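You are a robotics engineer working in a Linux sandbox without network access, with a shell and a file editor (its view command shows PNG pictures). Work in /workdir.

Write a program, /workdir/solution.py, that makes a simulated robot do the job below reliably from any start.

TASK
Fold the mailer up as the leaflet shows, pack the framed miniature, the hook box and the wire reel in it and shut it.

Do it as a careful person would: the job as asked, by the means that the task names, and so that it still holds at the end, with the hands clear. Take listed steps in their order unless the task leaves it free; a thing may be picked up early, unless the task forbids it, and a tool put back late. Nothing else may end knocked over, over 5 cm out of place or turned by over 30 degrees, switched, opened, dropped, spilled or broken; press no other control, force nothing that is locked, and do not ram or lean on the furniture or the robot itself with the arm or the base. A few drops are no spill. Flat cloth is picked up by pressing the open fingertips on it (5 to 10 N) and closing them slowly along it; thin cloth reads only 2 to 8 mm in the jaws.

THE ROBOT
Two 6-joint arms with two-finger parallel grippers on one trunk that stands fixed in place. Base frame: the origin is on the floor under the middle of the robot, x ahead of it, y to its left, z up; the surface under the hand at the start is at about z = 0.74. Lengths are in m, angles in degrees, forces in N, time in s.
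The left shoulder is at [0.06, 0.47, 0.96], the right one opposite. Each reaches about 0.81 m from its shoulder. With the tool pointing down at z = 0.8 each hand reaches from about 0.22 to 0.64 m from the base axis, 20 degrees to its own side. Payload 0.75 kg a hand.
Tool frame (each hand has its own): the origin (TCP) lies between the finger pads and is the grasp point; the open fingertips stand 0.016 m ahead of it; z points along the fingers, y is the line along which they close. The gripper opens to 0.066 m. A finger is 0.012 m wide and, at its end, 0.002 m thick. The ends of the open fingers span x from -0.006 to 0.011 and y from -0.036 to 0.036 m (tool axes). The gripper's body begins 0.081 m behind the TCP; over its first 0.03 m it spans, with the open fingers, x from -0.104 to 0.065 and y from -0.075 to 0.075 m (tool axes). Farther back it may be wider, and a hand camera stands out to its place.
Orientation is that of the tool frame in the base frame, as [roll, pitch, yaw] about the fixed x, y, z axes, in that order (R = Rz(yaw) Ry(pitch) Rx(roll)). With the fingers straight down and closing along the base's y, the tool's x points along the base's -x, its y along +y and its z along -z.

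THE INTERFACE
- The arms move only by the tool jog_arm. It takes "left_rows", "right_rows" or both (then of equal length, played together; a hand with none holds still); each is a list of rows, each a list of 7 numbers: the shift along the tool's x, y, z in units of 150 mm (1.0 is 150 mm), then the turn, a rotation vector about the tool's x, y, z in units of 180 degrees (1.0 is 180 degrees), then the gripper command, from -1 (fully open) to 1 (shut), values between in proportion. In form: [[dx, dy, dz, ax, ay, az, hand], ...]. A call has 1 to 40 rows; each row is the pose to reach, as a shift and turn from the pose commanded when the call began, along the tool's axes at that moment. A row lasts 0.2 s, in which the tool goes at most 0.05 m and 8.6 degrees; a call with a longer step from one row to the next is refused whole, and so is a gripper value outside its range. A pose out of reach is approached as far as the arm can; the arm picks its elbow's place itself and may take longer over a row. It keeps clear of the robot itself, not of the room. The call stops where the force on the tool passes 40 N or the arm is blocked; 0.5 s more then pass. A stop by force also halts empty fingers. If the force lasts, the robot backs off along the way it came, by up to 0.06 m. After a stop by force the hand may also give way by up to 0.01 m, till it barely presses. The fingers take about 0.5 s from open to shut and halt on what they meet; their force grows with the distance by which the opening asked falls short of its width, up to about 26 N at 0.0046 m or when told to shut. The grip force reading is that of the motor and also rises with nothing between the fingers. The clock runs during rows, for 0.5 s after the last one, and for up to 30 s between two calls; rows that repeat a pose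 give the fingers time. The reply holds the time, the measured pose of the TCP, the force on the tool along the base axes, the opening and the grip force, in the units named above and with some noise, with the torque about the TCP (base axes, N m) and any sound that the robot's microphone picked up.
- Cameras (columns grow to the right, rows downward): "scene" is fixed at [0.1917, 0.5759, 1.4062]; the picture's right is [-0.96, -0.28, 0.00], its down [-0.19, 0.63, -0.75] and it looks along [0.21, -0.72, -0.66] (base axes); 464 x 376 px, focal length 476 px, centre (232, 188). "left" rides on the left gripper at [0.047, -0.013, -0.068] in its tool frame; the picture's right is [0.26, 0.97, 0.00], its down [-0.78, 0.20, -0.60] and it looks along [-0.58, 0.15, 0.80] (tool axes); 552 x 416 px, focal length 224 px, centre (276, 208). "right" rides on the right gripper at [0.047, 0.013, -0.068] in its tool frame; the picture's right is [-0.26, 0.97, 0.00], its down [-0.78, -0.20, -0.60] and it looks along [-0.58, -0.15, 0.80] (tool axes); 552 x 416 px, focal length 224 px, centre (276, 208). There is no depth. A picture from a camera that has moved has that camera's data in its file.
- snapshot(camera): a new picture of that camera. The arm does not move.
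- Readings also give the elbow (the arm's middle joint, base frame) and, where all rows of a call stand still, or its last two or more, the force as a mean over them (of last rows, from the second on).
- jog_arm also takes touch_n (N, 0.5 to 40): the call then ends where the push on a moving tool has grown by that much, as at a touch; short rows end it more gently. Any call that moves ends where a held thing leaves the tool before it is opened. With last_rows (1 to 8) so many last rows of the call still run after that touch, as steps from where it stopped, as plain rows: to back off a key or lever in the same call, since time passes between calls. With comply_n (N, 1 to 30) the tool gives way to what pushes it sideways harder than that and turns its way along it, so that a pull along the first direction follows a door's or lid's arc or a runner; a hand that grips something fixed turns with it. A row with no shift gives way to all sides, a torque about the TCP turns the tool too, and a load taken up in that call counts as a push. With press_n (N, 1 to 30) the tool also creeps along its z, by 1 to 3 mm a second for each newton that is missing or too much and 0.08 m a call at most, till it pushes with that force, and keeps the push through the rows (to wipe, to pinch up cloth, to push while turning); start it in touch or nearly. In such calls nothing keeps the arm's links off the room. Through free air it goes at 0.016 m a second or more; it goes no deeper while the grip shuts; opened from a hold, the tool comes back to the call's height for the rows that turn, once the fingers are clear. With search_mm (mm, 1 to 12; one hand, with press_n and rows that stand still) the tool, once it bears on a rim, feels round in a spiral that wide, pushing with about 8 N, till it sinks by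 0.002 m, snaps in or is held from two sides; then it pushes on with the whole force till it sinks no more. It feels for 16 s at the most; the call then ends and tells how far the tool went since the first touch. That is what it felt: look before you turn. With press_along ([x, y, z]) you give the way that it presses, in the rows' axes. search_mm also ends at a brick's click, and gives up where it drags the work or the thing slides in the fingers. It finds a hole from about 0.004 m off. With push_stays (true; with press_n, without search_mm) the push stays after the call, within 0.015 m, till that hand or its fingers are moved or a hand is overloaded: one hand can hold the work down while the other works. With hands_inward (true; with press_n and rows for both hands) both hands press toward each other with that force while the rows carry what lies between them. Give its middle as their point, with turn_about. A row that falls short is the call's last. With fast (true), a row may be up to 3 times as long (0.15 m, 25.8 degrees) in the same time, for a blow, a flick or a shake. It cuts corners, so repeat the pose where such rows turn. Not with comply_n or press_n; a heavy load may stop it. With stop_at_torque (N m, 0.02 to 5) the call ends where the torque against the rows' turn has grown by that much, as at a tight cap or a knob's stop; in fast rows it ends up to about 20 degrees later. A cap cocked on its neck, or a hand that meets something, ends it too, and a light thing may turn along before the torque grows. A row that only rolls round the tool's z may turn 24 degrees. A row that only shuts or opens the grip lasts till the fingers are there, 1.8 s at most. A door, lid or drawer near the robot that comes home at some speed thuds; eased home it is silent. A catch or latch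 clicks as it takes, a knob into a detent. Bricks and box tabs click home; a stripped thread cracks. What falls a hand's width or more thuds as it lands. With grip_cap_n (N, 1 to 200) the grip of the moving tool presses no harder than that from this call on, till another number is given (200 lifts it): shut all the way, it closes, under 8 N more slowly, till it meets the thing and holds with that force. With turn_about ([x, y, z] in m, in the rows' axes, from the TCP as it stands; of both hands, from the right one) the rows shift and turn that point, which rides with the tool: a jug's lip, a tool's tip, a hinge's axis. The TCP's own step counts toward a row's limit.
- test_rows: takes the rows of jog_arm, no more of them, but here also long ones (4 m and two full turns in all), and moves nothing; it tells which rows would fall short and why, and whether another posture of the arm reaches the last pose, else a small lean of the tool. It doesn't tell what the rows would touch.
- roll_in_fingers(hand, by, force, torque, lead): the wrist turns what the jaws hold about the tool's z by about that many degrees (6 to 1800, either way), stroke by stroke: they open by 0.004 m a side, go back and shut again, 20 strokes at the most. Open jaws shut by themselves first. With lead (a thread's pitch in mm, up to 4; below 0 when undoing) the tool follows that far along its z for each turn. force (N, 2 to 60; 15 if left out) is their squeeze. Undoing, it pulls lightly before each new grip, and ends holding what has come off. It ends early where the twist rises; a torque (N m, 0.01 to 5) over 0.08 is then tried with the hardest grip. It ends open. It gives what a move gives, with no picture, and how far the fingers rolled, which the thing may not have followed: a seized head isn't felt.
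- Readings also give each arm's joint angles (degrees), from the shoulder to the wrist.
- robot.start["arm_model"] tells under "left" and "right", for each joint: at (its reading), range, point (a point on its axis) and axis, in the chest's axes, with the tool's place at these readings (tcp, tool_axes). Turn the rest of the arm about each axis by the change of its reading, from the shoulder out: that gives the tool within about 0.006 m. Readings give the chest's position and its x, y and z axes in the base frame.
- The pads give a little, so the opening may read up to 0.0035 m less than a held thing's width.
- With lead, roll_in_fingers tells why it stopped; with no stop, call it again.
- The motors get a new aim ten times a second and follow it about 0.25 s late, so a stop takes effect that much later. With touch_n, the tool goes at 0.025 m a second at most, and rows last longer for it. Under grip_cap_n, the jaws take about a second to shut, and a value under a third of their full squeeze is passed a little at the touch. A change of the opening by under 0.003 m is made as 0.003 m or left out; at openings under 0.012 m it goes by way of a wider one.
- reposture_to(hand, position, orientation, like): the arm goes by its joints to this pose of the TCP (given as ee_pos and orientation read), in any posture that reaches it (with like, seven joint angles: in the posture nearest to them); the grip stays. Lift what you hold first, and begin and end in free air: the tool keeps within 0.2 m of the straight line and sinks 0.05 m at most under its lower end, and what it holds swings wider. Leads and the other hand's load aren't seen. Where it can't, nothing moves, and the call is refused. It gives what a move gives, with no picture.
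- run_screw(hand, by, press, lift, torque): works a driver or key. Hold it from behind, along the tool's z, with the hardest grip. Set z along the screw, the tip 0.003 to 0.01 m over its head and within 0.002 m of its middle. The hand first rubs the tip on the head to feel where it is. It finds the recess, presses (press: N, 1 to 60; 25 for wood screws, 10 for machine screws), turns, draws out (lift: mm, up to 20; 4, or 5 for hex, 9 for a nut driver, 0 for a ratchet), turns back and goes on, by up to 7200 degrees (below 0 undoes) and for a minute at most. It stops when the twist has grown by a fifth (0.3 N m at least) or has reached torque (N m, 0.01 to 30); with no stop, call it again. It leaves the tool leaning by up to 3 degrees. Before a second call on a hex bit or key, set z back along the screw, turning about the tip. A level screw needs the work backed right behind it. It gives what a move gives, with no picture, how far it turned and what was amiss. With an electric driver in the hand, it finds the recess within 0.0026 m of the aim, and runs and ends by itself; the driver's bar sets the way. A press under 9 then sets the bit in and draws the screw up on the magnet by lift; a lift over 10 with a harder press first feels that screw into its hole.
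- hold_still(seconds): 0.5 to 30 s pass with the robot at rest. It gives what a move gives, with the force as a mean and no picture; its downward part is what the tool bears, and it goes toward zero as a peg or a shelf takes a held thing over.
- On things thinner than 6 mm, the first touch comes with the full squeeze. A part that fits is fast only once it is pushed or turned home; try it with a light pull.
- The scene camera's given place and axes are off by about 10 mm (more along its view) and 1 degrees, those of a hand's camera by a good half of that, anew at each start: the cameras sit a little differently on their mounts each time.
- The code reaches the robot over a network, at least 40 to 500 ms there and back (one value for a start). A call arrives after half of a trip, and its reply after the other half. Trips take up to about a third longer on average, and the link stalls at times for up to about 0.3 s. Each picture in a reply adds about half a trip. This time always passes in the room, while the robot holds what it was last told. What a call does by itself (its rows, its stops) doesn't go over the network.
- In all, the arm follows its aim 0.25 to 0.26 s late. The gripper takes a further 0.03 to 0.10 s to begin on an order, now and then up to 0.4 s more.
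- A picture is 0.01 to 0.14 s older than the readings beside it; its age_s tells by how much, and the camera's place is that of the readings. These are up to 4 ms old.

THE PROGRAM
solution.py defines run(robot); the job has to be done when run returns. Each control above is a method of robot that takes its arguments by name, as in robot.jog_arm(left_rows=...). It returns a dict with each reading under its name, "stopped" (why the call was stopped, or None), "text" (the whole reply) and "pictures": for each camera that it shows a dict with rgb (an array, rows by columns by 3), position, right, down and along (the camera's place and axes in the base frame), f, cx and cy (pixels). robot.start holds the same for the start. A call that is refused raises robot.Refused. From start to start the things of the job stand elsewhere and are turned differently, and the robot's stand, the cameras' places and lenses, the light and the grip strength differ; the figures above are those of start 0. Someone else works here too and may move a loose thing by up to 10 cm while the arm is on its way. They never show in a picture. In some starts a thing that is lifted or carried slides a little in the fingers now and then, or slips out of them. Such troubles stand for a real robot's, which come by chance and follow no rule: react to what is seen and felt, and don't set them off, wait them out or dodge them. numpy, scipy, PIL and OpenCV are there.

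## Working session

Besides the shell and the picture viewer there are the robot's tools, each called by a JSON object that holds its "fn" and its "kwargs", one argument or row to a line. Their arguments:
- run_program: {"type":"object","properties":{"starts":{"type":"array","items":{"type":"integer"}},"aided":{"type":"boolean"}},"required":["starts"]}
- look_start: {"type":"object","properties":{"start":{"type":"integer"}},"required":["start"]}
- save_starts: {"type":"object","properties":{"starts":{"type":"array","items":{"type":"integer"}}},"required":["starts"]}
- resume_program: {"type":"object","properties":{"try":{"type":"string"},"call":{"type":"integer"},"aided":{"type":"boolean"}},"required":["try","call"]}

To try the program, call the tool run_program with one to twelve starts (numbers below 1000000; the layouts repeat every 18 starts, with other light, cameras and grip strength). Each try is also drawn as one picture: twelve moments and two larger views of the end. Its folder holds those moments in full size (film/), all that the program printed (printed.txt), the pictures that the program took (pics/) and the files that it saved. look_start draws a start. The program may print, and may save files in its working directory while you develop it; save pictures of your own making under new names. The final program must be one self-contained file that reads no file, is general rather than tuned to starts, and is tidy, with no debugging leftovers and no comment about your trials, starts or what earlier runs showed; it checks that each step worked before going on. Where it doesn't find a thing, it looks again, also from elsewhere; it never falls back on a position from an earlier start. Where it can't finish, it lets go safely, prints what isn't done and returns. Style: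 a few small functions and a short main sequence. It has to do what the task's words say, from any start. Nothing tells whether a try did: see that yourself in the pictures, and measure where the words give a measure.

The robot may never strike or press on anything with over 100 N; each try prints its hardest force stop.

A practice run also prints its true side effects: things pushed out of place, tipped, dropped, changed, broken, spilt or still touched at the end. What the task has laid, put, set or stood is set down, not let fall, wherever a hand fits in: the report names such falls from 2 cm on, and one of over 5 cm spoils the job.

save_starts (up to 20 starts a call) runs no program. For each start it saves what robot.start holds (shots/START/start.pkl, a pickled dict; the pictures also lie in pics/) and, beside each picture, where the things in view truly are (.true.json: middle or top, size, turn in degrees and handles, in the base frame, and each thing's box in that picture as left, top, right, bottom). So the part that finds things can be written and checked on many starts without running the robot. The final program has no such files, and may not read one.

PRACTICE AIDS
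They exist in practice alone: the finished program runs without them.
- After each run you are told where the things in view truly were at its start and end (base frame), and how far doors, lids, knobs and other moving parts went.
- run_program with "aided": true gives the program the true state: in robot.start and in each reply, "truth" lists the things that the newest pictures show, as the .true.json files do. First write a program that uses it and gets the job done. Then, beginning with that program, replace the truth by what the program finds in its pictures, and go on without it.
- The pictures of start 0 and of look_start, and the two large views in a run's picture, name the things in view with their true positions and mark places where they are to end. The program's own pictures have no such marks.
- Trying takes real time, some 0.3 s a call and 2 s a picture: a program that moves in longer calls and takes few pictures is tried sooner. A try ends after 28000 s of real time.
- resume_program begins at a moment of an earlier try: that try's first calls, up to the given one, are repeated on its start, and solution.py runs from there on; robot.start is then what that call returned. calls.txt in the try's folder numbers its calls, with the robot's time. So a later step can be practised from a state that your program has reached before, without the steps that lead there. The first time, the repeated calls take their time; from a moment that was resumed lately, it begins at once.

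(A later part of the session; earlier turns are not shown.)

{"fn": "run_program", "kwargs": {
  "starts": [0,6,15],
  "aided": true
}}

```text
start 0: the program ran to its end; ended at 445 s after 247 calls; force stops 0; side effects: none; picture: runs/053_start0/film.png
truly, at the start (base frame, m): mailer middle [0.347, -0.091, 0.741], turned -91.0 degrees; framed miniature middle [0.506, 0.205, 0.748], turned 32.0 degrees; mailer inside top [0.351, -0.091, 0.743], turned -91.0 degrees; hook box middle [0.554, -0.313, 0.748], turned -148.0 degrees; wire reel middle [0.465, -0.297, 0.748], turned 95.0 degrees; mailer left outer wall middle [0.35, 0.044, 0.741], turned to -0.0 degrees (shut 90.0, open 0.0); mailer left wall top middle [0.35, 0.079, 0.741], turned to 0.0 degrees (shut 90.0, open 0.0); mailer left inner wall middle [0.351, 0.113, 0.741], turned to 0.0 degrees (shut 90.0, open 0.0); mailer left back ear middle [0.433, 0.031, 0.741], turned to 0.0 degrees (shut 90.0, open 0.0); mailer right back ear middle [0.428, -0.216, 0.741], turned to 0.0 degrees (shut 90.0, open 0.0); mailer left front ear middle [0.265, 0.035, 0.741], turned to -0.0 degrees (shut 90.0, open 0.0); mailer right wall top middle [0.343, -0.261, 0.741], turned to 0.0 degrees (shut 90.0, open 0.0); mailer right inner wall middle [0.342, -0.295, 0.741], turned to 0.0 degrees (shut 90.0, open 0.0); mailer right outer wall middle [0.343, -0.226, 0.741], turned to -0.0 degrees (shut 90.0, open 0.0); mailer right lid wing middle [0.514, -0.21, 0.741], turned to 0.0 degrees (shut 90.0, open 0.0); mailer back wall middle [0.432, -0.093, 0.741], turned to -0.0 degrees (shut 90.0, open 0.0)
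truly, at the end (base frame, m): mailer middle [0.344, -0.014, 0.743], turned -91.0 degrees; framed miniature middle [0.506, 0.205, 0.748], turned 32.0 degrees; mailer inside top [0.348, -0.014, 0.744], turned -91.0 degrees; hook box middle [0.554, -0.313, 0.748], turned -148.0 degrees; wire reel middle [0.465, -0.297, 0.748], turned 95.0 degrees; mailer right inner wall middle [0.342, -0.216, 0.756], turned to 22.6 degrees (shut 90.0, open 0.0); mailer left inner wall middle [0.347, 0.187, 0.757], turned to 16.1 degrees (shut 90.0, open 0.0); mailer left wall top middle [0.346, 0.155, 0.745], turned to 3.9 degrees (shut 90.0, open 0.0); mailer right wall top middle [0.342, -0.184, 0.743], turned to 1.3 degrees (shut 90.0, open 0.0); mailer left outer wall middle [0.346, 0.121, 0.744], turned to 1.7 degrees (shut 90.0, open 0.0); mailer right outer wall middle [0.343, -0.149, 0.743], turned to 0.4 degrees (shut 90.0, open 0.0); mailer left front ear middle [0.264, 0.11, 0.757], turned to 1.0 degrees (shut 90.0, open 0.0); mailer right front ear middle [0.261, -0.137, 0.756], turned to 0.1 degrees (shut 90.0, open 0.0); mailer right back ear middle [0.427, -0.116, 0.765], turned to 89.2 degrees (shut 90.0, open 0.0); mailer left back ear middle [0.429, 0.084, 0.765], turned to 91.1 degrees (shut 90.0, open 0.0); mailer right lid wing middle [0.513, -0.131, 0.742], turned to -0.0 degrees (shut 90.0, open 0.0)
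truly, parts that move: mailer left outer wall turns from 90 (shut) to 0 (open) degrees: -0 at the start, -0 to 9.7 on the way, 1.7 at the end; mailer left wall top turns from 90 (shut) to 0 (open) degrees: 0 at the start, 0 to 15.3 on the way, 3.9 at the end; mailer left inner wall turns from 90 (shut) to 0 (open) degrees: 0 at the start, 0 to 34.3 on the way, 16.1 at the end; mailer left back ear turns from 90 (shut) to 0 (open) degrees: 0 at the start, 0 to 155.4 on the way, 91.1 at the end; mailer right back ear turns from 90 (shut) to 0 (open) degrees: 0 at the start, 0 to 153.4 on the way, 89.2 at the end; mailer left front ear turns from 90 (shut) to 0 (open) degrees: -0 at the start, -0 to 1.4 on the way, 1 at the end; mailer right wall top turns from 90 (shut) to 0 (open) degrees: 0 at the start, -0.1 to 9.2 on the way, 1.3 at the end; mailer right inner wall turns from 90 (shut) to 0 (open) degrees: 0 at the start, -0.1 to 48.5 on the way, 22.6 at the end
5 TROUBLE no card between the fingers
5 TROUBLE no card between the fingers

start 6: the program ran to its end; ended at 323 s after 193 calls; force stops 1, the hardest at 40 N; side effects: none; picture: runs/053_start6/film.png
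truly, at the start (base frame, m): mailer middle [0.343, -0.057, 0.741], turned -118.0 degrees; framed miniature middle [0.51, 0.313, 0.748], turned 76.0 degrees; mailer inside top [0.347, -0.059, 0.743], turned -118.0 degrees; hook box middle [0.515, -0.392, 0.748], turned 169.0 degrees; wire reel middle [0.599, -0.282, 0.748], turned -99.0 degrees; mailer left front ear middle [0.328, 0.092, 0.741], turned to -0.0 degrees (shut 90.0, open 0.0); mailer left outer wall middle [0.408, 0.062, 0.741], turned to -0.0 degrees (shut 90.0, open 0.0); mailer left wall top middle [0.424, 0.092, 0.741], turned to 0.0 degrees (shut 90.0, open 0.0); mailer front wall middle [0.268, -0.016, 0.741], turned to -0.0 degrees (shut 90.0, open 0.0); mailer left inner wall middle [0.441, 0.122, 0.741], turned to 0.0 degrees (shut 90.0, open 0.0); mailer left back ear middle [0.476, 0.012, 0.741], turned to 0.0 degrees (shut 90.0, open 0.0); mailer back wall middle [0.419, -0.098, 0.741], turned to -0.0 degrees (shut 90.0, open 0.0); mailer right lid wing middle [0.437, -0.239, 0.741], turned to 0.0 degrees (shut 90.0, open 0.0); mailer right back ear middle [0.358, -0.206, 0.741], turned to 0.0 degrees (shut 90.0, open 0.0); mailer left lid wing middle [0.547, -0.037, 0.741], turned to 0.0 degrees (shut 90.0, open 0.0); mailer right front ear middle [0.21, -0.126, 0.741], turned to -0.0 degrees (shut 90.0, open 0.0)
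truly, at the end (base frame, m): mailer middle [0.347, -0.053, 0.742], turned -118.0 degrees; framed miniature middle [0.51, 0.313, 0.748], turned 76.0 degrees; mailer inside top [0.351, -0.055, 0.743], turned -118.0 degrees; hook box middle [0.515, -0.392, 0.748], turned 169.0 degrees; wire reel middle [0.599, -0.282, 0.748], turned -99.0 degrees; mailer left inner wall middle [0.444, 0.127, 0.742], turned to -0.0 degrees (shut 90.0, open 0.0); mailer right inner wall middle [0.251, -0.233, 0.742], turned to -0.0 degrees (shut 90.0, open 0.0); mailer left wall top middle [0.428, 0.097, 0.742], turned to -0.0 degrees (shut 90.0, open 0.0); mailer right wall top middle [0.267, -0.203, 0.742], turned to -0.0 degrees (shut 90.0, open 0.0); mailer left outer wall middle [0.411, 0.066, 0.742], turned to 0.0 degrees (shut 90.0, open 0.0); mailer right outer wall middle [0.283, -0.172, 0.742], turned to 0.0 degrees (shut 90.0, open 0.0); mailer left front ear middle [0.332, 0.096, 0.742], turned to 0.0 degrees (shut 90.0, open 0.0); mailer right front ear middle [0.215, -0.122, 0.742], turned to 0.0 degrees (shut 90.0, open 0.0); mailer left back ear middle [0.468, -0.006, 0.765], turned to 93.0 degrees (shut 90.0, open 0.0); mailer right back ear middle [0.363, -0.201, 0.748], turned to 15.3 degrees (shut 90.0, open 0.0); mailer front wall middle [0.272, -0.013, 0.742], turned to 0.1 degrees (shut 90.0, open 0.0)
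truly, parts that move: mailer left front ear turns from 90 (shut) to 0 (open) degrees: -0 at the start, -0 to -0 on the way, 0 at the end; mailer left outer wall turns from 90 (shut) to 0 (open) degrees: -0 at the start, -0 to -0 on the way, 0 at the end; mailer left wall top turns from 90 (shut) to 0 (open) degrees: 0 at the start, 0 to 0 on the way, -0 at the end; mailer front wall turns from 90 (shut) to 0 (open) degrees: -0 at the start, -0 to 0.1 on the way, 0.1 at the end; mailer left inner wall turns from 90 (shut) to 0 (open) degrees: 0 at the start, 0 to 0 on the way, -0 at the end; mailer left back ear turns from 90 (shut) to 0 (open) degrees: 0 at the start, 0 to 157.5 on the way, 93 at the end; mailer back wall turns from 90 (shut) to 0 (open) degrees: -0 at the start, -0 to -0 on the way, -0 at the end; mailer right lid wing turns from 90 (shut) to 0 (open) degrees: 0 at the start, 0 to 0 on the way, 0 at the end
2 TROUBLE the right arm was stopped: stopped in row 5 (right hand): the force on the tool passed its limit at 40 N (the readings are from after the stop); the commanded pose is now the measured one
3 TROUBLE no card between the fingers
3 TROUBLE no card between the fingers

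start 15: the program ran to its end; ended at 332 s after 199 calls; force stops 0; side effects: none; picture: runs/053_start15/film.png
truly, at the start (base frame, m): mailer middle [0.335, -0.147, 0.741], turned -87.0 degrees; framed miniature middle [0.483, 0.092, 0.748], turned -121.0 degrees; mailer inside top [0.339, -0.147, 0.743], turned -87.0 degrees; hook box middle [0.387, -0.427, 0.748], turned 168.0 degrees; wire reel middle [0.491, -0.365, 0.748], turned -72.0 degrees; mailer left outer wall middle [0.329, -0.012, 0.741], turned to -0.0 degrees (shut 90.0, open 0.0); mailer left wall top middle [0.327, 0.022, 0.741], turned to 0.0 degrees (shut 90.0, open 0.0); mailer left front ear middle [0.245, -0.028, 0.741], turned to -0.0 degrees (shut 90.0, open 0.0); mailer left inner wall middle [0.325, 0.057, 0.741], turned to 0.0 degrees (shut 90.0, open 0.0); mailer right wall top middle [0.343, -0.317, 0.741], turned to 0.0 degrees (shut 90.0, open 0.0); mailer left back ear middle [0.413, -0.02, 0.741], turned to 0.0 degrees (shut 90.0, open 0.0); mailer right inner wall middle [0.345, -0.351, 0.741], turned to 0.0 degrees (shut 90.0, open 0.0); mailer right outer wall middle [0.341, -0.282, 0.741], turned to -0.0 degrees (shut 90.0, open 0.0); mailer right front ear middle [0.257, -0.275, 0.741], turned to -0.0 degrees (shut 90.0, open 0.0); mailer front wall middle [0.25, -0.151, 0.741], turned to 0.0 degrees (shut 90.0, open 0.0); mailer right back ear middle [0.425, -0.267, 0.741], turned to 0.0 degrees (shut 90.0, open 0.0)
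truly, at the end (base frame, m): mailer middle [0.37, -0.052, 0.742], turned -90.0 degrees; framed miniature middle [0.483, 0.093, 0.748], turned -121.0 degrees; mailer inside top [0.374, -0.052, 0.744], turned -90.0 degrees; hook box middle [0.387, -0.427, 0.748], turned 168.0 degrees; wire reel middle [0.491, -0.365, 0.748], turned -72.0 degrees; mailer left inner wall middle [0.37, 0.152, 0.744], turned to -0.0 degrees (shut 90.0, open 0.0); mailer right inner wall middle [0.37, -0.256, 0.742], turned to 0.1 degrees (shut 90.0, open 0.0); mailer left wall top middle [0.37, 0.118, 0.743], turned to -0.0 degrees (shut 90.0, open 0.0); mailer right wall top middle [0.37, -0.222, 0.742], turned to 0.1 degrees (shut 90.0, open 0.0); mailer left outer wall middle [0.37, 0.083, 0.743], turned to 0.0 degrees (shut 90.0, open 0.0); mailer right outer wall middle [0.37, -0.187, 0.742], turned to 0.3 degrees (shut 90.0, open 0.0); mailer left back ear middle [0.447, 0.047, 0.774], turned to 92.3 degrees (shut 90.0, open 0.0); mailer right back ear middle [0.446, -0.152, 0.773], turned to 90.4 degrees (shut 90.0, open 0.0); mailer right front ear middle [0.286, -0.175, 0.742], turned to 1.0 degrees (shut 90.0, open 0.0); mailer left front ear middle [0.286, 0.072, 0.743], turned to 0.2 degrees (shut 90.0, open 0.0); mailer left lid wing middle [0.536, 0.063, 0.774], turned to 0.0 degrees (shut 90.0, open 0.0)
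truly, parts that move: mailer left outer wall turns from 90 (shut) to 0 (open) degrees: -0 at the start, -0.2 to 0.2 on the way, 0 at the end; mailer left wall top turns from 90 (shut) to 0 (open) degrees: 0 at the start, 0 to 0 on the way, -0 at the end; mailer left front ear turns from 90 (shut) to 0 (open) degrees: -0 at the start, -0 to 0.2 on the way, 0.2 at the end; mailer left inner wall turns from 90 (shut) to 0 (open) degrees: 0 at the start, 0 to 0 on the way, -0 at the end; mailer right wall top turns from 90 (shut) to 0 (open) degrees: 0 at the start, 0 to 0.1 on the way, 0.1 at the end; mailer left back ear turns from 90 (shut) to 0 (open) degrees: 0 at the start, 0 to 157 on the way, 92.3 at the end; mailer right inner wall turns from 90 (shut) to 0 (open) degrees: 0 at the start, 0 to 0.1 on the way, 0.1 at the end; mailer right outer wall turns from 90 (shut) to 0 (open) degrees: -0 at the start, -0 to 1.1 on the way, 0.3 at the end
3 TROUBLE the left arm does not reach
3 TROUBLE the left arm does not reach
```

```bash
cd /workdir; sed -n '/===== 1/,$p' runs/053_start0/log.txt | cut -c1-170
```

```text
# ===== 1 bring the blank within reach
# state spot [343.  -90.   -1.4] cpu 0
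# ===== 2 fold the back ears
115 t150 hold_base/press/travel R[-2,-25,125] e[0,0,0] F[-3,-4,2] w0 
116 t151 hold_base/press/go R[-4,-24,15] e[-2,1,0] F[1,2,2] w0 
117 t154 hold_base/press/go R[-5,-25,2] e[-3,0,-1] F[2,0,18] w0 
118 t156 fold_back_ear/lift_flap/travel L[80,122,109] e[0,0,1] F[-5,4,0] w66 
119 t157 fold_back_ear/lift_flap/go L[80,122,17] e[0,0,1] F[-1,0,2] w66 
120 t159 fold_back_ear/lift_flap/go L[81,119,8] e[1,3,-1] F[-3,10,7] w66 
121 t162 fold_back_ear/lift_flap/go L[83,111,33] e[3,6,-6] F[-5,11,4] w66 Lbe=30
122 t166 fold_back_ear/lift_flap/wait R[-5,-26,2] e[-3,0,-1] F[1,1,21] w0 
123 t168 fold_back_ear/lift_flap/go L[80,129,18] e[0,2,0] F[4,-5,-3] w66 Lbe=12
124 t170 bend/fold_back_ear/go L[82,113,18] e[2,1,0] F[-5,4,2] w66 Lbe=14
125 t174 fold_back_ear/over_bend/go L[82,55,22] e[2,2,1] F[-6,7,2] w30 Lbe=155
126 t181 fold_back_ear/over_bend/wait L[82,55,22] e[2,1,0] F[-3,4,2] w30 R[-5,-25,2] e[-3,0,-1] F[0,2,20] w0 
127 t183 fold_back_ear/over_bend/go L[81,85,49] e[1,2,0] F[6,-6,-3] w62 Lbe=92
128 t184 fold_back_ear/park/go L[82,85,129] e[2,2,0] F[0,1,-1] w62 
129 t186 fold_back_ear/park/travel L[-30,201,170] e[0,1,0] F[3,-4,-1] w66 
130 t188 let_go/draw_back/go R[-3,-23,4] e[-1,2,1] F[-1,1,-2] w0 
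131 t190 let_go/draw_back/go R[-10,-54,66] e[-1,-1,0] F[2,3,-2] w0 
132 t191 let_go/park/go R[-10,-55,129] e[-1,-2,0] F[-1,-1,-3] w0 
133 t193 let_go/park/travel R[-30,-199,169] e[0,1,-1] F[3,3,0] w66 
134 t195 hold_base/press/travel L[-3,24,125] e[-1,-1,0] F[-3,5,0] w0 
135 t197 hold_base/press/go L[-6,26,10] e[-4,1,-5] F[-2,2,2] w0 
136 t199 hold_base/press/go L[-3,23,3] e[-1,-2,0] F[4,-9,18] w0 
137 t201 fold_back_ear/lift_flap/travel R[78,-123,109] e[-2,-1,0] F[-4,-3,0] w66 
138 t202 fold_back_ear/lift_flap/go R[78,-124,15] e[-2,-1,-1] F[1,1,1] w66 
139 t204 fold_back_ear/lift_flap/go R[79,-118,8] e[-1,-2,-1] F[-4,-9,8] w66 
140 t207 fold_back_ear/lift_flap/go R[73,-97,37] e[-7,8,-2] F[0,0,-4] w66 Rbe=7 M[5,1,0,1,0]
141 t210 fold_back_ear/lift_flap/wait L[-4,25,3] e[-2,0,0] F[3,-4,18] w0 
142 t213 fold_back_ear/lift_flap/go R[80,-128,17] e[0,-1,-1] F[0,1,2] w66 
143 t215 bend/fold_back_ear/go R[80,-115,17] e[0,-3,-1] F[-6,-5,8] w66 Rbe=9
144 t219 fold_back_ear/over_bend/go R[82,-54,23] e[2,-1,1] F[-3,-3,3] w30 Rbe=152
145 t226 fold_back_ear/over_bend/wait L[-4,25,3] e[-2,0,0] F[2,-4,19] w0 R[82,-53,22] e[2,0,1] F[-3,-2,2] w31 
146 t228 fold_back_ear/over_bend/go R[82,-84,48] e[2,-1,-1] F[4,2,-2] w62 Rbe=90
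147 t229 fold_back_ear/park/go R[81,-83,131] e[1,0,1] F[0,0,-3] w62 
148 t231 fold_back_ear/park/travel R[-28,-199,168] e[2,1,-2] F[4,2,0] w66 
149 t232 fold_back_ear/park/settle 
150 t234 let_go/draw_back/go L[-2,21,9] e[0,-4,6] F[-2,1,-2] w0 
151 t236 let_go/draw_back/go L[-10,54,64] e[-1,1,-3] F[4,-5,-2] w0 
152 t237 let_go/park/go L[-8,53,130] e[0,0,0] F[0,-1,-2] w0 
153 t239 let_go/park/travel L[-29,203,168] e[1,3,-2] F[2,-3,0] w66 
154 t239 let_go/park/settle 
# state Lbe=91 Rbe=90 spot [343.  -90.   -1.4] cpu 0
# ===== 3 start the front and back walls
155 t242 crease_walls/pinch/travel R[107,-100,87] e[1,1,-2] F[-6,-4,0] w37 
156 t243 crease_walls/pinch/go R[89,-103,22] e[1,-3,0] F[1,0,1] w37 
157 t244 crease_walls/pinch/jaws R[88,-102,21] e[1,-2,-1] F[1,1,1] w10 Rbe=87
158 t245 crease_walls/pinch/jaws R[88,-102,21] e[1,-2,-1] F[3,1,4] w2 Rbe=90 M[5,-2,-1,2,0]
159 t248 crease_walls/steer_back_wall/go R[62,-101,40] e[1,-1,0] F[5,4,-2] w2 back=15 M[-11,2,-2,6,5]
160 t251 bend/crease_walls/wait R[62,-101,40] e[1,-1,1] F[3,3,-2] w2 
161 t253 crease_walls/steer_back_wall/go R[70,-102,36] e[-2,-2,0] F[-4,-3,2] w2 Rbe=87 back=3 M[-14,-2,-1,9,3]
162 t256 crease_walls/slide_to/go R[94,-23,34] e[0,0,-2] F[-3,-4,0] w2 Lo=2 M[7,75,1,8,3]
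163 t257 crease_walls/park/go L[-46,128,168] e[0,0,1] F[0,-1,0] w66 
164 t258 crease_walls/park/travel L[-30,200,172] e[0,0,2] F[4,-3,0] w66 
165 t264 crease_walls/press/travel L[-96,41,125] e[-1,1,0] F[-2,4,0] w0 
166 t266 crease_walls/press/go L[-97,42,15] e[-2,2,0] F[1,0,2] w0 
167 t268 crease_walls/press/go L[-97,42,2] e[-2,2,0] F[1,-1,17] w0 Rbe=90 back=-3 front=6 M[-12,1,0,7,6]
168 t275 crease_walls/steer_back_wall/go R[-7,-103,130] e[1,-3,-5] F[3,5,-7] w2 back=-8 front=56 M[-39,-2,-2,47,56]
169 t280 bend/crease_walls/wait L[-99,41,3] e[-4,1,0] F[-1,1,19] w0 R[-8,-103,130] e[0,-3,-5] F[2,5,-7] w2 
170 t285 crease_walls/steer_back_wall/go R[46,-100,88] e[-4,0,-6] F[-5,-5,-2] w2 front=30 M[-20,0,0,29,30]
171 t286 crease_walls/draw_back/go L[-95,36,6] e[0,-4,3] F[0,1,-2] w0 Rbe=88 back=-3 front=27 M[-17,-2,-1,30,27]
172 t289 crease_walls/draw_back/go L[-96,69,108] e[-1,1,-1] F[0,-2,-3] w0 back=-1 M[-17,-1,-1,30,25]
173 t290 crease_walls/park/go L[-95,68,133] e[0,0,3] F[0,1,-3] w0 
174 t296 crease_walls/park/travel L[-30,200,173] e[0,0,3] F[4,-3,0] w66 M[-15,0,-1,31,25]
175 t297 crease_walls/park/settle 
176 t302 crease_walls/steer_back_wall/go R[53,-100,42] e[1,0,1] F[2,1,3] w2 back=15 M[-22,2,-1,6,5]
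177 t308 bend/crease_walls/wait R[53,-101,40] e[1,-1,0] F[2,1,3] w2 
178 t310 crease_walls/steer_back_wall/go R[69,-101,36] e[0,0,-1] F[-3,-4,0] w2 back=3 lid=2 M[-20,-1,0,25,8]
179 t310 let_go/draw_back/go R[68,-100,36] e[0,0,-1] F[-4,-4,1] w2 
180 t312 let_go/draw_back/jaws R[69,-100,36] e[0,0,-1] F[-2,-3,2] w34 lid=-0 M[-21,-1,0,3,2]
181 t313 let_go/draw_back/go R[43,-99,101] e[0,1,-1] F[3,4,-2] w34 Lo=-0
182 t314 let_go/park/go R[43,-99,130] e[0,1,0] F[-1,0,-2] w34 
183 t316 let_go/park/travel R[-28,-201,171] e[2,-1,1] F[4,3,0] w66 
# state Lbe=91 Rbe=89 Lfe=1 back=2 front=27 spot [365. -15.   0.] cpu 0
# ===== 4 raise the front wall
184 t318 hold_base/press/travel L[34,39,123] e[-1,-1,-2] F[-4,4,0] w0 
185 t320 hold_base/press/go L[32,39,14] e[-3,-1,-1] F[0,0,2] w0 
186 t322 hold_base/press/go L[34,38,3] e[-1,-2,0] F[5,-6,16] w0 
187 t326 bend/fold_front_wall/travel R[-82,-51,112] e[-1,-1,0] F[-2,-5,1] w66 
188 t327 bend/fold_front_wall/go R[-81,-49,25] e[-1,1,0] F[0,1,3] w66 back=1 front=21 M[-22,0,0,1,0]
189 t332 fold_front_wall/over_bend/go R[11,-50,11] e[1,0,-1] F[-4,-4,2] w30 front=23
190 t339 fold_front_wall/over_bend/wait L[33,39,3] e[-2,-1,0] F[4,-4,17] w0 R[12,-49,11] e[2,1,-1] F[-2,-2,2] w30 
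191 t341 fold_front_wall/over_bend/go R[-43,-49,54] e[-1,1,0] F[-3,-5,2] w53 
192 t343 fold_front_wall/park/go R[-43,-49,132] e[0,1,2] F[0,-1,-3] w53 
193 t347 fold_front_wall/park/travel R[-30,-200,169] e[0,0,0] F[4,4,-1] w66 
194 t348 start_side_flap/lift_flap/travel R[-2,-208,107] e[0,0,-2] F[-4,-2,1] w66 
195 t349 start_side_flap/lift_flap/go R[-2,-210,15] e[0,-2,-1] F[1,0,1] w66 
196 t352 start_side_flap/lift_flap/go R[-2,-204,8] e[0,-2,-1] F[-5,-10,9] w66 
197 t356 start_side_flap/lift_flap/go R[-1,-177,60] e[1,-10,-5] F[-6,-13,10] w66 Rt=9 Ri=45 M[-22,2,0,2,0]
198 t360 start_side_flap/lift_flap/wait L[33,40,3] e[-2,0,0] F[3,-1,20] w0 Rt=7 Ri=48
199 t364 start_side_flap/lift_flap/go R[-2,-215,17] e[0,-2,-2] F[0,1,2] w66 Rt=1 Ri=23
200 t366 start_side_flap/park/go R[0,-214,130] e[2,-1,0] F[-1,0,-2] w66 
201 t367 start_side_flap/park/travel R[-31,-198,170] e[-1,2,0] F[3,2,0] w66 
202 t368 let_go/draw_back/go L[36,38,6] e[1,-2,3] F[0,1,-2] w0 
203 t370 let_go/draw_back/go L[28,69,66] e[0,1,-1] F[5,-4,-2] w0 
204 t371 let_go/park/go L[30,70,131] e[1,1,1] F[0,0,-2] w0 
205 t373 let_go/park/travel L[-30,198,169] e[0,-2,-1] F[2,-3,0] w66 
206 t375 hold_base/press/travel R[9,-37,124] e[-1,3,-1] F[-3,-5,1] w0 
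207 t377 hold_base/press/go R[7,-38,14] e[-3,2,-1] F[0,1,1] w0 
208 t379 hold_base/press/go R[6,-38,2] e[-4,2,-1] F[3,6,16] w0 
209 t380 start_side_flap/lift_flap/travel L[-2,207,108] e[0,-1,-1] F[-2,2,0] w66 
210 t382 start_side_flap/lift_flap/go L[-5,210,14] e[-3,2,-2] F[0,-1,1] w66 
211 t384 start_side_flap/lift_flap/go L[-5,210,8] e[-3,8,0] F[-10,18,21] w66 
212 t388 start_side_flap/lift_flap/go L[-5,169,59] e[-3,2,-5] F[-2,7,1] w66 Lo=10 Lt=15 Li=33 M[-21,0,-1,1,0]
213 t392 start_side_flap/lift_flap/wait R[6,-40,2] e[-4,0,-1] F[2,3,19] w0 
214 t396 start_side_flap/lift_flap/go L[-3,216,18] e[-1,3,-1] F[0,0,1] w66 Lo=2 Lt=4 Li=16
215 t398 start_side_flap/park/go L[2,214,132] e[4,1,2] F[0,1,-3] w66 
216 t399 start_side_flap/park/travel L[-28,199,168] e[2,-1,-2] F[3,-2,-1] w66 
217 t401 let_go/draw_back/go R[9,-39,4] e[-1,1,1] F[0,0,-1] w0 M[-21,1,-1,3,1]
218 t402 let_go/draw_back/go R[3,-68,67] e[0,1,1] F[2,4,-3] w0 
219 t404 let_go/park/go R[5,-70,131] e[1,-2,1] F[-1,0,-3] w0 
220 t405 let_go/park/travel R[-26,-200,170] e[4,0,0] F[4,3,0] w66 
221 t406 let_go/park/settle 
# state Lo=2 Lt=4 Li=16 Lbe=91 Rbe=89 Rt=1 Ri=23 back=2 front=23 Lw=1 spot [365. -15.   0.] cpu 0
# ===== 5 fold the front ears
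222 t410 hold_front_wall/pinch/travel L[-43,76,109] e[0,1,1] F[-3,4,0] w37 
223 t412 hold_front_wall/pinch/go L[-50,53,43] e[0,1,1] F[-3,4,2] w37 
224 t412 hold_front_wall/pinch/jaws L[-49,52,43] e[1,0,1] F[-2,3,1] w10 
225 t413 hold_front_wall/pinch/jaws L[-49,52,43] e[1,-1,1] F[-1,2,2] w0 
# TROUBLE no card between the fingers
226 t414 let_go/draw_back/go L[-50,51,43] e[0,-1,1] F[-1,2,0] w0 
227 t416 let_go/draw_back/go L[-42,76,106] e[1,2,-2] F[3,-3,-1] w0 
228 t417 let_go/park/go L[-41,74,131] e[2,0,1] F[0,0,-3] w0 
229 t420 let_go/park/travel L[-29,199,170] e[1,-1,0] F[3,-3,-2] w66 
230 t421 let_go/draw_back/go R[-26,-200,171] e[1,0,1] F[-1,0,1] w66 
231 t422 let_go/draw_back/jaws R[-26,-200,171] e[1,0,1] F[0,0,1] w66 
232 t423 let_go/draw_back/go R[-33,-228,236] e[0,0,2] F[0,1,-3] w66 
233 t424 let_go/park/go R[-33,-228,237] e[0,0,3] F[1,1,-2] w66 
234 t426 let_go/park/travel R[-28,-201,169] e[2,0,-1] F[1,0,2] w66 
235 t429 hold_front_wall/pinch/travel L[-42,74,107] e[1,0,-1] F[-3,3,0] w37 
236 t431 hold_front_wall/pinch/go L[-50,52,42] e[-1,0,0] F[-2,3,0] w37 
237 t432 hold_front_wall/pinch/jaws L[-50,52,42] e[0,-1,0] F[-3,3,1] w10 
238 t433 hold_front_wall/pinch/jaws L[-50,51,42] e[0,-1,0] F[-2,3,1] w0 
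# TROUBLE no card between the fingers
239 t434 let_go/draw_back/go L[-50,51,42] e[0,-1,0] F[-2,2,2] w0 
240 t435 let_go/draw_back/go L[-43,74,106] e[-1,0,-1] F[4,-4,-1] w0 
241 t436 let_go/park/go L[-42,74,130] e[1,0,0] F[0,0,-3] w0 
242 t440 let_go/park/travel L[-30,199,171] e[0,-1,1] F[4,-3,-1] w66 
243 t440 let_go/draw_back/go R[-30,-200,166] e[0,0,-4] F[0,0,2] w66 
244 t441 let_go/draw_back/jaws R[-30,-200,166] e[0,0,-4] F[0,-1,1] w66 
245 t443 let_go/draw_back/go R[-35,-228,232] e[2,1,-1] F[0,0,-2] w66 
246 t444 let_go/park/go R[-35,-228,233] e[2,0,-1] F[0,1,-2] w66 
247 t445 let_go/park/travel R[-28,-201,168] e[2,-1,-2] F[0,0,2] w66 
```

```bash
cd /workdir; cat ops.py; ls runs | tr '\n' ' '
```

```text
NAME={1:'left',-1:'right'}; LR={1:'L',-1:'R'}
MID=np.array([0.003,0,0.016])
def ang(b,n): return b.known.get(n,np.nan)
def hold(b,s,p=(-2,10),az=75,el=65,F=17,up=120,y=Y):
    b.stage='hold'; b.refit(); h=NAME[s]; b.tip[h]=MID; R=aim(dirn(-az*s,el),y); p=V(p[0],p[1]*s,3)
    b.mv1(h,[(p+Z*up,R,1),(p+Z*12,R)],free=True); b.mv1(h,[(p,R),(p,R,1,(0,0,-F))],step=5)
def away(b,s,to=(-30,200,170)):
    b.stage='away'; h=NAME[s]; b.tip[h]=MID; p,R=b.local(h,b.A[h].goal)
    b.mv1(h,[(p,R),(V(p[0],p[1],130),R),(V(*to)*[1,s,1],aim(dirn(-75*s,65),Y),-1)],free=(2,))
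    e=b.at(h)-b.local(h,b.A[h].goal)[0]
    if np.linalg.norm(e)>3: print('   resync',h,e.round()); b.resync(h)
class Flap:
    """a flap lying flat: hinge point H, outward direction u; the hand closes along c (= +-u)"""
    def __init__(s,b,side,H,u,c):
        b.refit(); s.b,s.h,s.H,s.u,s.c=b,NAME[side],V(*H,0),V(*u,0),V(*c,0); b.tip[s.h]=MID+[0,0.033*(s.u@s.c),0]
    def at(s,r,z): return s.H+s.u*r+Z*z
    def R(s,el): return aim(-s.u*np.cos(np.radians(el))-Z*np.sin(np.radians(el)),s.c)
    def lift(s,r,F=7,top=40,dwell=3):
        b,h,P,R=s.b,s.h,s.at,s.R(75); b.stage='lift'
        b.mv1(h,[(P(r+6,100),R,-1),(P(r+6,8),R)],free=True)
        b.mv1(h,[(P(r+6,0),R),(P(r+5,0),R,-1,(0,0,-4)),(P(r,0),R,-1,-s.u*F-4*Z)],step=3)
        b.mv1(h,[(P(*pol(r,a)),R,-1,s.H-P(*pol(F,a))) for a in (top/4,top*5/8,top)],step=4); b.wait(dwell); b.say('lifted',[h])
        R2=s.R(58); y,z=pol(r,top)
        b.mv1(h,[(P(y+6,z),R),(P(r+10,15),R2),(P(r+8,1),R2)],step=6,tag='rest')
        b.mv1(h,[(P(r-8,1),R2)],step=4)
    def arc(s,r,a):
        y,z=pol(r,a); n=pol(1.5,a-90); w=np.interp(a,[70,110],[66,30]); R=s.R(np.interp(a,[45,100],[58,90]))
        return s.at(y+n[0],1.5+z+n[1])+R[:,1]*(s.u@s.c)*(33-w/2),R,gripcmd(w)
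    def fold(s,r,top,dwell=6):
        b,h=s.b,s.h; b.stage='fold'
        b.mv1(h,[s.arc(r,a) for a in np.linspace(15,top,10)],step=8); b.wait(dwell); b.say('folded',[h])
        b.mv1(h,[s.arc(r,a) for a in np.linspace(top,top*0.5,6)[1:]]+[(s.arc(r,top*0.5)[0]+Z*40,None)],step=10,tag='rest')
def fold_ear(b,s,x,top=158):
    f=Flap(b,s,(x,100*s),(0,s),(0,1)); f.lift(48); f.fold(36,top)
def ear_pose(s,e,a,t,up=0):
    R=rot(Y,t)@DOWN; u,z=pol(45,a+38); return V(e*(54+u),100*s,1.5+z)-R[:,2]*up,R
def raise_wall(b,s,e,a0,a1,t0,dwell=5,keep=False):
    h=NAME[s]; b.tip[h]=np.array([0.003,0,0.008]); b.refit(); b.stage='wall'
    P=lambda a,up=0:ear_pose(s,e,a,t0-e*(a-a0),up)
    b.mv1(h,[(*P(a0,60),gripcmd(36)),P(a0)],step=12); b.mv1(h,[(*P(a0),gripcmd(10))]); b.mv1(h,[(*P(a0),1)])
    b.mv1(h,[P(a) for a in np.linspace(a0,a1,8)[1:]],step=6); b.wait(dwell); b.say('wall',[h])
    if keep: return
    b.mv1(h,[P(a) for a in np.linspace(a1,a1*.6,4)[1:]],step=6)
    b.mv1(h,[(*P(a1*.6),gripcmd(30))]); b.mv1(h,[P(a1*.6,60)],tag='wall rest')
def shift(b,s,d,F=6):
    h=NAME[s]; b.stage='shift'; p,R=b.local(h,b.A[h].goal)
    b.mv1(h,[(p,R,1,(0,0,-F)),(p+V(*d,0),R,1,V(*unit(d)*F*0.5,-F)),(p+V(*d,0),R,1,(0,0,-F))],step=6,tag='shift'); b.refit()

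def pinch(b,s,a,t):
    h=NAME[s]; b.tip[h]=np.array([0.003,0,0.008]); b.refit(); b.stage='pinch'; P=lambda up=0:ear_pose(s,1,a,t,up)
    b.mv1(h,[(*P(60),gripcmd(36)),P()],step=12); b.mv1(h,[(*P(),gripcmd(10))]); b.mv1(h,[(*P(),1)])
def up(b,s,z=130):
    h=NAME[s]; p,R=b.local(h,b.A[h].goal); b.mv1(h,[(p,R),(V(p[0],p[1],z),R)])
def reverse_fold(b,top=62):
    pinch(b,-1,0,15); up(b,1)
    hold(b,1,(-95,45),az=90,el=75,y=-Y); b.stage='swing'
    p0,R0=ear_pose(-1,1,0,15); c=V(-54,0,1.5); P=lambda t:(c+rot(Y,-t)@(p0-c),rot(Y,-t)@R0)
    b.mv(R=[P(t) for t in np.linspace(0,top,9)[1:]],step=8); b.wait(5); b.say('swung')
    b.mv(R=[P(t) for t in np.linspace(top,top*.5,5)[1:]],step=8,tag='half')
    p,R=b.local('left',b.A['left'].goal); b.mv(L=[(p,R),(p+(-20,40,110),R)])
    b.mv(R=[P(t) for t in np.linspace(top*.5,0,5)[1:]],step=8,tag='flat')
    b.mv(R=[(p0,R0,gripcmd(30))]); b.mv(R=[ear_pose(-1,1,0,15,60)])
def front_wall(b,top=157):
    f=Flap(b,-1,(-54,-50),(-1,0),(-1,0)); b.stage='front'; a0=ang(b,'front')
    def arc(a):
        y,z=pol(50,a); n=pol(1.5,a-90); w=np.interp(a,[60,100],[66,30]); R=rot(X,np.interp(a,[60,120],[0,20]))@f.R(np.interp(a,[60,110],[76,90]))
        return f.at(y+n[0],1.5+z+n[1])+R[:,1]*(33-w/2),R,gripcmd(w)
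    p,R,_=arc(a0-14)
    b.mv(R=[(p+(-10,0,90),R,-1),(p+(-10,0,3),R)]); b.mv(R=[arc(a) for a in np.linspace(a0-14,top,12)],step=8); b.wait(6); b.say('over')
    b.mv(R=[arc(a) for a in np.linspace(top,75,6)[1:]]+[(arc(75)[0]+Z*40,None)],step=10,tag='rest')

def front_ear(b,s,top=158):
    h=NAME[s]; b.tip[h]=MID; b.refit(); b.stage='front ear'; R=aim(dirn(-75*s,82),Y)
    def P(a,z=36):
        u,v=V(*pol(34,a))+pol(12,a-90); return V(-62+v,s*(100+u),z),R,1
    b.mv1(h,[P(-15,120),P(-15)],free=True); b.mv1(h,[P(a) for a in np.linspace(0,top,12)],step=8); b.wait(6); b.say('ear',[h])
    b.mv1(h,[P(a) for a in np.linspace(top,75,6)[1:]]+[P(75,120)],step=10,tag='rest')
def chain(o,T,c,co=45):
    """contact points (outward, up) on the inner wall, c from its hinge, and on the outer wall"""
    e=lambda r,a:V(*pol(r,a)); H=V(103.2,1.5)
    return H+e(63.1,o)+e(6.9,o+T*.52)+e(c,o+T)+e(1.5,o+T-90),H+e(co,o)+e(1.5,o-90)
def side_R(s,tilt,lean=0): return rot(Y,-lean)@aim(dirn(-90*s,90-tilt),Y)
def side_lift(b,s,x=-2,top=62,F=6):
    h=NAME[s]; f=Flap(b,s,(x,169*s),(0,s),(0,1)); P,R,r=f.at,f.R(75),65; b.stage='side lift'
    b.mv1(h,[(P(r+6,100),R,-1),(P(r+6,8),R)],free=True)
    b.mv1(h,[(P(r+6,0),R),(P(r+5,0),R,-1,(0,0,-4)),(P(r,0),R,-1,-f.u*F-4*Z)],step=3)
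    b.mv1(h,[(P(*pol(r-a/30,a)),R,-1,f.H-P(*pol(F,a))) for a in np.linspace(0,top,6)[1:]],step=4); b.wait(3); b.say('lifted',[h])
    b.mv1(h,[(P(*pol(r+8,a)),R) for a in (top,top*.6,top*.3)]+[(P(r+8,3),f.R(60))],step=6,tag='rest')
def side_up(b,s,x=-2):
    h=NAME[s]; b.refit(); b.stage='side up'
    Q=lambda y,z,tilt,lean:(V(x,y*s,z),side_R(s,tilt,lean),-1)
    W=[(222,8,30,0),(208,27,28,0),(188,46,25,0),(150,68,16,8),(115,84,8,21),(82,82,4,24)]
    b.mv1(h,[Q(*w) for w in W],step=8)
    b.wait(4); b.say('up',[h]); b.mv1(h,[Q(*w) for w in W[-2:2:-1]]+[Q(175,95,5,20),Q(180,140,0,20)],step=10,tag='rest')
def side_roll(b,s,x=-2,n=99):
    h=NAME[s]; b.tip[h]=MID; b.refit(); b.stage='roll'; R=side_R(s,0,24)
    P=lambda y,z,w:(V(x,(y+w/2)*s,z),R,gripcmd(w))
    W=[(185,130,66),(180,80,66),(100,82,66),(75,72,66),(68,55,60),(74,38,42),(82,27,28),(90,22,17),(94,20,11)]
    b.mv1(h,[P(*w) for w in W[:2]])
    for w in W[2:n]: b.mv1(h,[P(*w)],step=6,tag=str(w))

def grip_front(b,s,a=80,y=55,F=10):
    h=NAME[s]; b.tip[h]=np.array([0.003,0,0.008]); b.refit(); b.stage='grip front'
    R=rot(Y,a-90)@aim(dirn(-90*s,72),X*s); x,z=pol(48,a); p=V(-54-x,y*s,z+1.5)
    b.mv1(h,[(p-R[:,2]*80,R,gripcmd(40)),(p,R)],free=True,step=15); b.mv1(h,[(p,R,gripcmd(10))]); b.mv1(h,[(p,R,1)]); b.mv1(h,[(p,R,1,(0,0,-F))],tag='gripped')
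def ungrip(b,s,d=80):
    h=NAME[s]; p,R=b.local(h,b.A[h].goal); b.mv1(h,[(p,R)]); b.mv1(h,[(p,R,gripcmd(36))]); b.mv1(h,[(p-R[:,2]*d,R)],step=15)
def knee(b,s,x=-2,F=(5,12)):
    h=NAME[s]; b.tip[h]=MID; b.refit(); b.stage='knee'; R=rot(Y,-18)@aim(dirn(-90*s,85),X*s)
    P=lambda y,z,f=(0,0):(V(x,y*s,z),R,1,V(0,-f[0]*s,-f[1]))
    b.mv1(h,[P(185,130),P(175,55)],free=True)
    b.mv1(h,[P(*w) for w in ((106,77),(103,73),(102,68,(4,6)),(100,66.5,(8,10)),(99,66.5,(10,14)),(99,66.5,(10,19)))],step=4,tag='press')
    b.wait(5); b.say('knee',[h]); b.mv1(h,[P(100,72),P(135,80),P(175,75),P(185,130)],step=12,tag='rest')
def roll2(b,s,x=-2):
    h=NAME[s]; b.tip[h]=MID; b.refit(); b.stage='roll'
    def P(y,z,w,tilt):
        R=side_R(s,tilt,24); return V(x,y*s,z)-R[:,1]*s*w/2,R,gripcmd(w)
    b.mv1(h,[P(240,110,66,20),P(235,46,66,20)],free=True)
    for w in [(177,54,66,20),(137,50,66,20),(120,50,56,20),(104,51,46,20),(104,43,40,14),(104,32,36,6),(105,18,34,0),(105,19,26,0),(105,21,18,0),(105,22,12,0),(105,22,4,0),(105,22,11,0),(105,17,11,0)]:
        b.mv1(h,[P(*w)],step=6,tag=str(w))
def tabpos(b,s):
    o,t,i=[b.known.get(n+LR[s],0) for n in ('outer','top','inner')]
    print(f'        angles {o:.1f} {t:.1f} {i:.1f} tab {(V(103.2,1.5)+pol(63.1,o)+pol(6.9,o+t)+pol(63.8,o+t+i)).round(1)} grip {b.last[NAME[s]+"_grasp_force"]}')
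def under(b,s):
    h=NAME[s]; b.refit(); Q=lambda y,z:(V(-2,y*s,z),side_R(s,30),-1); b.tip[h]=MID+[0,0.033*s,0]; b.mv1(h,[Q(245,100),Q(243,3)],free=True)
def roll3(b,s,x=-2):
    h=NAME[s]; b.tip[h]=MID; b.refit(); b.stage='roll'
    def P(y,z,w,tilt):
        R=side_R(s,tilt,24); return V(x,y*s,z)-R[:,1]*s*w/2,R,gripcmd(w)
    b.mv1(h,[P(240,110,66,20),P(235,46,66,20)],free=True)
    b.mv1(h,[P(*w) for w in [(177,54,66,20),(137,50,66,20),(120,50,56,20),(104,51,46,20),(104,43,40,14),(104,32,36,6),(105,20,34,0)]],step=6,tag='in'); tabpos(b,s)
    b.refit()
    C=lambda y,z,f=(0,0,0):(V(x,y*s,z),side_R(s,0,24),None,f)
    for w,y,z in ((25,91,21),(17,95,24)):
        b.mv1(h,[C(y,z)],step=4); b.jaw(h,w)
    b.mv1(h,[C(98.5,32)],step=4); b.jaw(h,0,tag='cap',grip_cap_n=9); tabpos(b,s)
    b.mv1(h,[C(99.7,32)])
    for z,cap in ((29,8),(26,6),(23,4),(20,3)):
        b.mv1(h,[C(99.7,z,(0,0,-1.5*cap))],step=2,tag='slide',grip_cap_n=cap); tabpos(b,s)
    b.jaw(h,0,grip_cap_n=200); b.mv1(h,[C(99.7,b.at(h)[2],(0,0,-10))],tag='tight'); tabpos(b,s)
def seat(b,s,F=14,x=-2):
    h=NAME[s]; b.tip[h]=MID; b.refit(); b.stage='seat'; R=rot(Y,-18)@aim(dirn(-90*s,75),X*s)
    P=lambda z,f=0:(V(x,99.5*s,z),R,1,V(0,0,-f))
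    b.mv1(h,[P(120),P(76)],free=True); b.mv1(h,[P(67),P(66,F)],step=4,tag='seat'); tabpos(b,s); b.wait(4); b.say('w',[h]); tabpos(b,s)
def side_wall(b,s):
    under(b,s); side_up(b,s); knee(b,s); roll3(b,s)
002_start0 003_start0 004_start0 004_start2 005_start2 006_start2 007_start2 008_start2 009_start2 010_start2 011_start2 012_start2 013_start2 014_start2 015_start2 015_start21 016_start2 017_start2 018_start2 019_start2 020_start2 021_start2 022_start2 023_start2 024_start2 025_start2 026_start2 027_start2 028_start2 029_start2 030_start2 031_start2 032_start2 033_start2 034_start2 035_start2 036_start2 037_start2 038_start2 039_start2 040_start2 041_start2 042_start2 043_start2 044_start2 045_start2 046_start2 047_start2 048_start2 049_start2 050_start2 051_start1 051_start11 051_start14 051_start15 051_start17 051_start4 051_start5 051_start6 052_start1 052_start11 052_start14 052_start15 052_start5 052_start6 053_start0 053_start15 053_start6 
```

```bash
cd /workdir; sed -n '/===== 1/,$p' runs/053_start6/log.txt | cut -c1-170 | sed -n '22,60p'; sed -n '/===== 3/,$p' runs/053_start15/log.txt | cut -c1-170 | head -30
```

```text
133 t215 let_go/park/travel R[-30,-200,169] e[0,0,-1] F[1,3,0] w66 
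134 t217 hold_base/press/travel L[-3,22,124] e[-1,-3,-1] F[-7,4,0] w0 
135 t219 hold_base/press/go L[-4,23,14] e[-2,-2,-1] F[2,-1,2] w0 
136 t222 hold_base/press/go L[-5,23,2] e[-3,-2,-1] F[2,0,19] w0 
137 t224 fold_back_ear/lift_flap/travel R[80,-122,109] e[0,0,0] F[-3,-3,0] w66 
138 t225 fold_back_ear/lift_flap/go R[80,-123,17] e[0,-1,0] F[0,1,1] w66 
139 t228 fold_back_ear/lift_flap/go R[80,-119,8] e[0,-3,0] F[-1,-15,12] w66 
140 t231 fold_back_ear/lift_flap/go R[81,-107,37] e[1,-2,-2] F[1,-5,-2] w66 Rbe=35 M[-1,2,1,1,0]
141 t234 fold_back_ear/lift_flap/wait L[-5,25,1] e[-3,0,-2] F[0,0,19] w0 
142 t238 fold_back_ear/lift_flap/go R[79,-128,17] e[-1,-1,-1] F[-1,-3,10] w66 Rbe=15
143 t239 bend/fold_back_ear/go R[82,-123,18] e[2,-11,-1] F[0,-1,4] w66 !stopped in row 5 (right hand): the force on the tool passed its limit at 40 N (the readings are fr
144 t241 go/recover/go L[-4,24,2] e[-2,-1,-1] F[0,-2,19] w0 
# TROUBLE the right arm was stopped: stopped in row 5 (right hand): the force on the tool passed its limit at 40 N (the readings are from after the stop); the commanded p
145 t243 let_go/draw_back/go L[0,25,5] e[2,0,2] F[-1,0,-2] w0 
146 t245 let_go/draw_back/go L[-9,54,64] e[0,1,-2] F[6,-3,-2] w0 
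147 t246 let_go/park/go L[-8,55,128] e[1,1,-2] F[0,0,-4] w0 
148 t248 let_go/park/travel L[-29,201,168] e[1,1,-2] F[7,0,0] w66 
149 t249 let_go/draw_back/go R[81,-124,17] e[-1,-1,0] F[3,3,-2] w66 
150 t250 let_go/draw_back/jaws R[81,-124,17] e[-1,-1,0] F[2,3,-1] w66 
151 t252 let_go/draw_back/go R[80,-160,76] e[-1,-1,-2] F[0,3,-3] w66 
152 t254 let_go/park/go R[81,-160,128] e[0,-1,-2] F[-1,-1,-2] w66 
153 t256 let_go/park/travel R[-30,-202,168] e[0,-2,-2] F[1,4,0] w66 
154 t258 hold_base/press/travel R[-3,-28,123] e[-1,-3,-2] F[-1,-4,0] w0 
155 t260 hold_base/press/go R[-3,-28,12] e[-1,-3,-3] F[0,1,2] w0 
156 t262 hold_base/press/go R[-1,-26,4] e[1,-1,1] F[0,3,23] w0 M[0,5,1,1,0]
157 t265 let_go/draw_back/go R[-1,-24,5] e[1,1,2] F[2,1,-2] w0 
158 t266 let_go/draw_back/go R[-9,-56,63] e[-1,-2,-4] F[1,4,-3] w0 
159 t268 let_go/park/go R[-10,-55,128] e[-2,-2,-2] F[0,-1,-2] w0 
160 t270 let_go/park/travel R[-29,-201,169] e[1,-1,-1] F[0,4,-1] w66 
161 t272 hold_base/press/travel L[-4,23,122] e[-2,-2,-3] F[-7,3,1] w0 
162 t274 hold_base/press/go L[-5,23,10] e[-3,-2,-5] F[0,-1,2] w0 
163 t277 hold_base/press/go L[-3,23,2] e[-1,-2,-1] F[6,-3,19] w0 
164 t279 let_go/draw_back/go L[-3,22,3] e[-1,-3,0] F[-1,0,-2] w0 
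165 t280 let_go/draw_back/go L[-9,55,64] e[0,2,-3] F[7,-4,-3] w0 
166 t282 let_go/park/go L[-8,55,129] e[0,2,-1] F[0,0,-3] w0 
167 t284 let_go/park/travel L[-30,202,169] e[0,2,-1] F[7,-1,0] w66 
# state Lbe=93 Rbe=15 spot [344.6 -57.4 -28.7] cpu 0
# ===== 3 start the front and back walls
168 t286 crease_walls/pinch/travel R[106,-102,88] e[1,-2,-1] F[-2,-5,0] w37 
# ===== 3 start the front and back walls
154 t241 crease_walls/pinch/travel R[102,-101,87] e[-4,-1,-2] F[-4,-2,1] w37 
155 t243 crease_walls/pinch/go R[87,-101,21] e[0,-1,-1] F[1,1,1] w37 
156 t244 crease_walls/pinch/jaws R[87,-101,20] e[-1,-1,-1] F[-1,0,1] w10 Rbe=91
157 t245 crease_walls/pinch/jaws R[86,-100,20] e[-1,0,-1] F[3,1,5] w2 M[7,0,0,2,0]
158 t248 crease_walls/steer_back_wall/go R[63,-102,41] e[1,-2,1] F[4,3,-2] w2 front=3 back=33 M[2,1,-1,4,3]
159 t251 bend/crease_walls/wait R[63,-102,41] e[1,-2,1] F[4,3,-1] w2 
160 t252 crease_walls/steer_back_wall/go R[71,-100,35] e[-1,0,-1] F[-4,-3,0] w2 back=17 M[-1,2,0,4,2]
161 t256 crease_walls/slide_to/go R[113,-11,34] e[-1,-1,-2] F[-4,-5,1] w2 M[45,94,-3,4,2]
162 t257 crease_walls/park/go L[-84,105,171] e[0,0,1] F[0,1,-1] w66 
163 t258 crease_walls/park/travel L[-32,199,170] e[-2,-1,0] F[3,-3,-1] w66 
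164 t265 crease_walls/press/travel L[-95,39,125] e[0,-1,0] F[-2,5,1] w0 
165 t266 crease_walls/press/go L[-98,41,15] e[-3,1,0] F[-1,-1,1] w0 M[-1,2,0,4,2]
166 t268 crease_walls/press/go L[-98,42,3] e[-4,2,0] F[0,0,14] w0 !left hand out of reach, approached as far as the arm can: row 7 (row 7: the arm would meet the robot's 
167 t269 press/go/settle 
# TROUBLE the left arm does not reach
168 t270 let_go/draw_back/go L[-98,42,3] e[0,0,0] F[0,2,1] w0 
169 t272 let_go/draw_back/go L[-98,59,68] e[0,-1,-2] F[3,-4,-2] w0 
170 t273 let_go/park/go L[-97,59,132] e[1,0,2] F[0,0,-3] w0 
171 t280 let_go/park/travel L[-29,200,170] e[1,0,0] F[4,-3,-2] w66 
172 t281 let_go/draw_back/go R[71,-99,33] e[0,1,-3] F[1,0,1] w2 
173 t282 let_go/draw_back/jaws R[71,-100,33] e[0,0,-3] F[-3,-2,0] w34 front=1 back=13
174 t283 let_go/draw_back/go R[51,-102,101] e[0,-2,-2] F[5,4,-2] w34 
175 t284 let_go/park/go R[50,-102,130] e[-1,-2,0] F[1,0,-3] w34 
176 t286 let_go/park/travel R[-30,-199,170] e[0,1,0] F[3,2,0] w66 
177 t289 crease_walls/pinch/travel R[87,-101,101] e[-2,-1,-1] F[-7,-5,1] w37 
178 t291 crease_walls/pinch/go R[70,-101,35] e[0,-1,0] F[1,0,1] w37 
179 t292 crease_walls/pinch/jaws R[70,-101,34] e[0,-1,-1] F[-2,0,2] w10 
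180 t293 crease_walls/pinch/jaws R[69,-100,34] e[-1,0,-1] F[-2,-1,2] w2 M[-2,0,0,4,1]
181 t295 crease_walls/steer_back_wall/go R[57,-100,40] e[-1,0,1] F[4,4,-1] w2 back=33 M[-2,1,0,2,0]
```

```bash
cd /workdir; grep -h "out of reach" runs/053_start15/log.txt; ls runs/053_start15; grep -n "^16[4-7]" runs/053_start15/calls.txt | cut -c1-400; grep -rhoE "would meet[^)]*" runs/*/printed.txt runs/*/log.txt runs/*/calls.txt 2>/dev/null | sort | uniq -c
```

```text
166 t268 crease_walls/press/go L[-98,42,3] e[-4,2,0] F[0,0,14] w0 !left hand out of reach, approached as far as the arm can: row 7 (row 7: the arm would meet the robot's body; short by 0.004 m and 1.0 degrees) 
189 t314 crease_walls/press/go L[-97,39,3] e[-2,-1,0] F[1,-2,12] w0 !left hand out of reach, approached as far as the arm can: row 7 (row 7: the arm would meet the robot's body; short by 0.006 m and 1.0 degrees) 
calls.txt
film
film.png
log.txt
pics
printed.txt
shots.pkl
solution.py
stage1.pkl
stage2.pkl
stage3.pkl
stage99.pkl
start.pkl
164:164 264.9 s jog_arm
165:165 266.5 s jog_arm
166:166 268.5 s jog_arm
167:167 269.4 s reposture_to
      2 would meet the robot's body; short by 0.004 m and 0.0 degrees
      1 would meet the robot's body; short by 0.004 m and 1.0 degrees
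      3 would meet the robot's body; short by 0.005 m and 0.0 degrees
      1 would meet the robot's body; short by 0.006 m and 0.0 degrees
      1 would meet the robot's body; short by 0.006 m and 1.0 degrees
      1 would meet the robot's body; short by 0.007 m and 3.0 degrees
      2 would meet the robot's body; short by 0.011 m and 0.0 degrees
```

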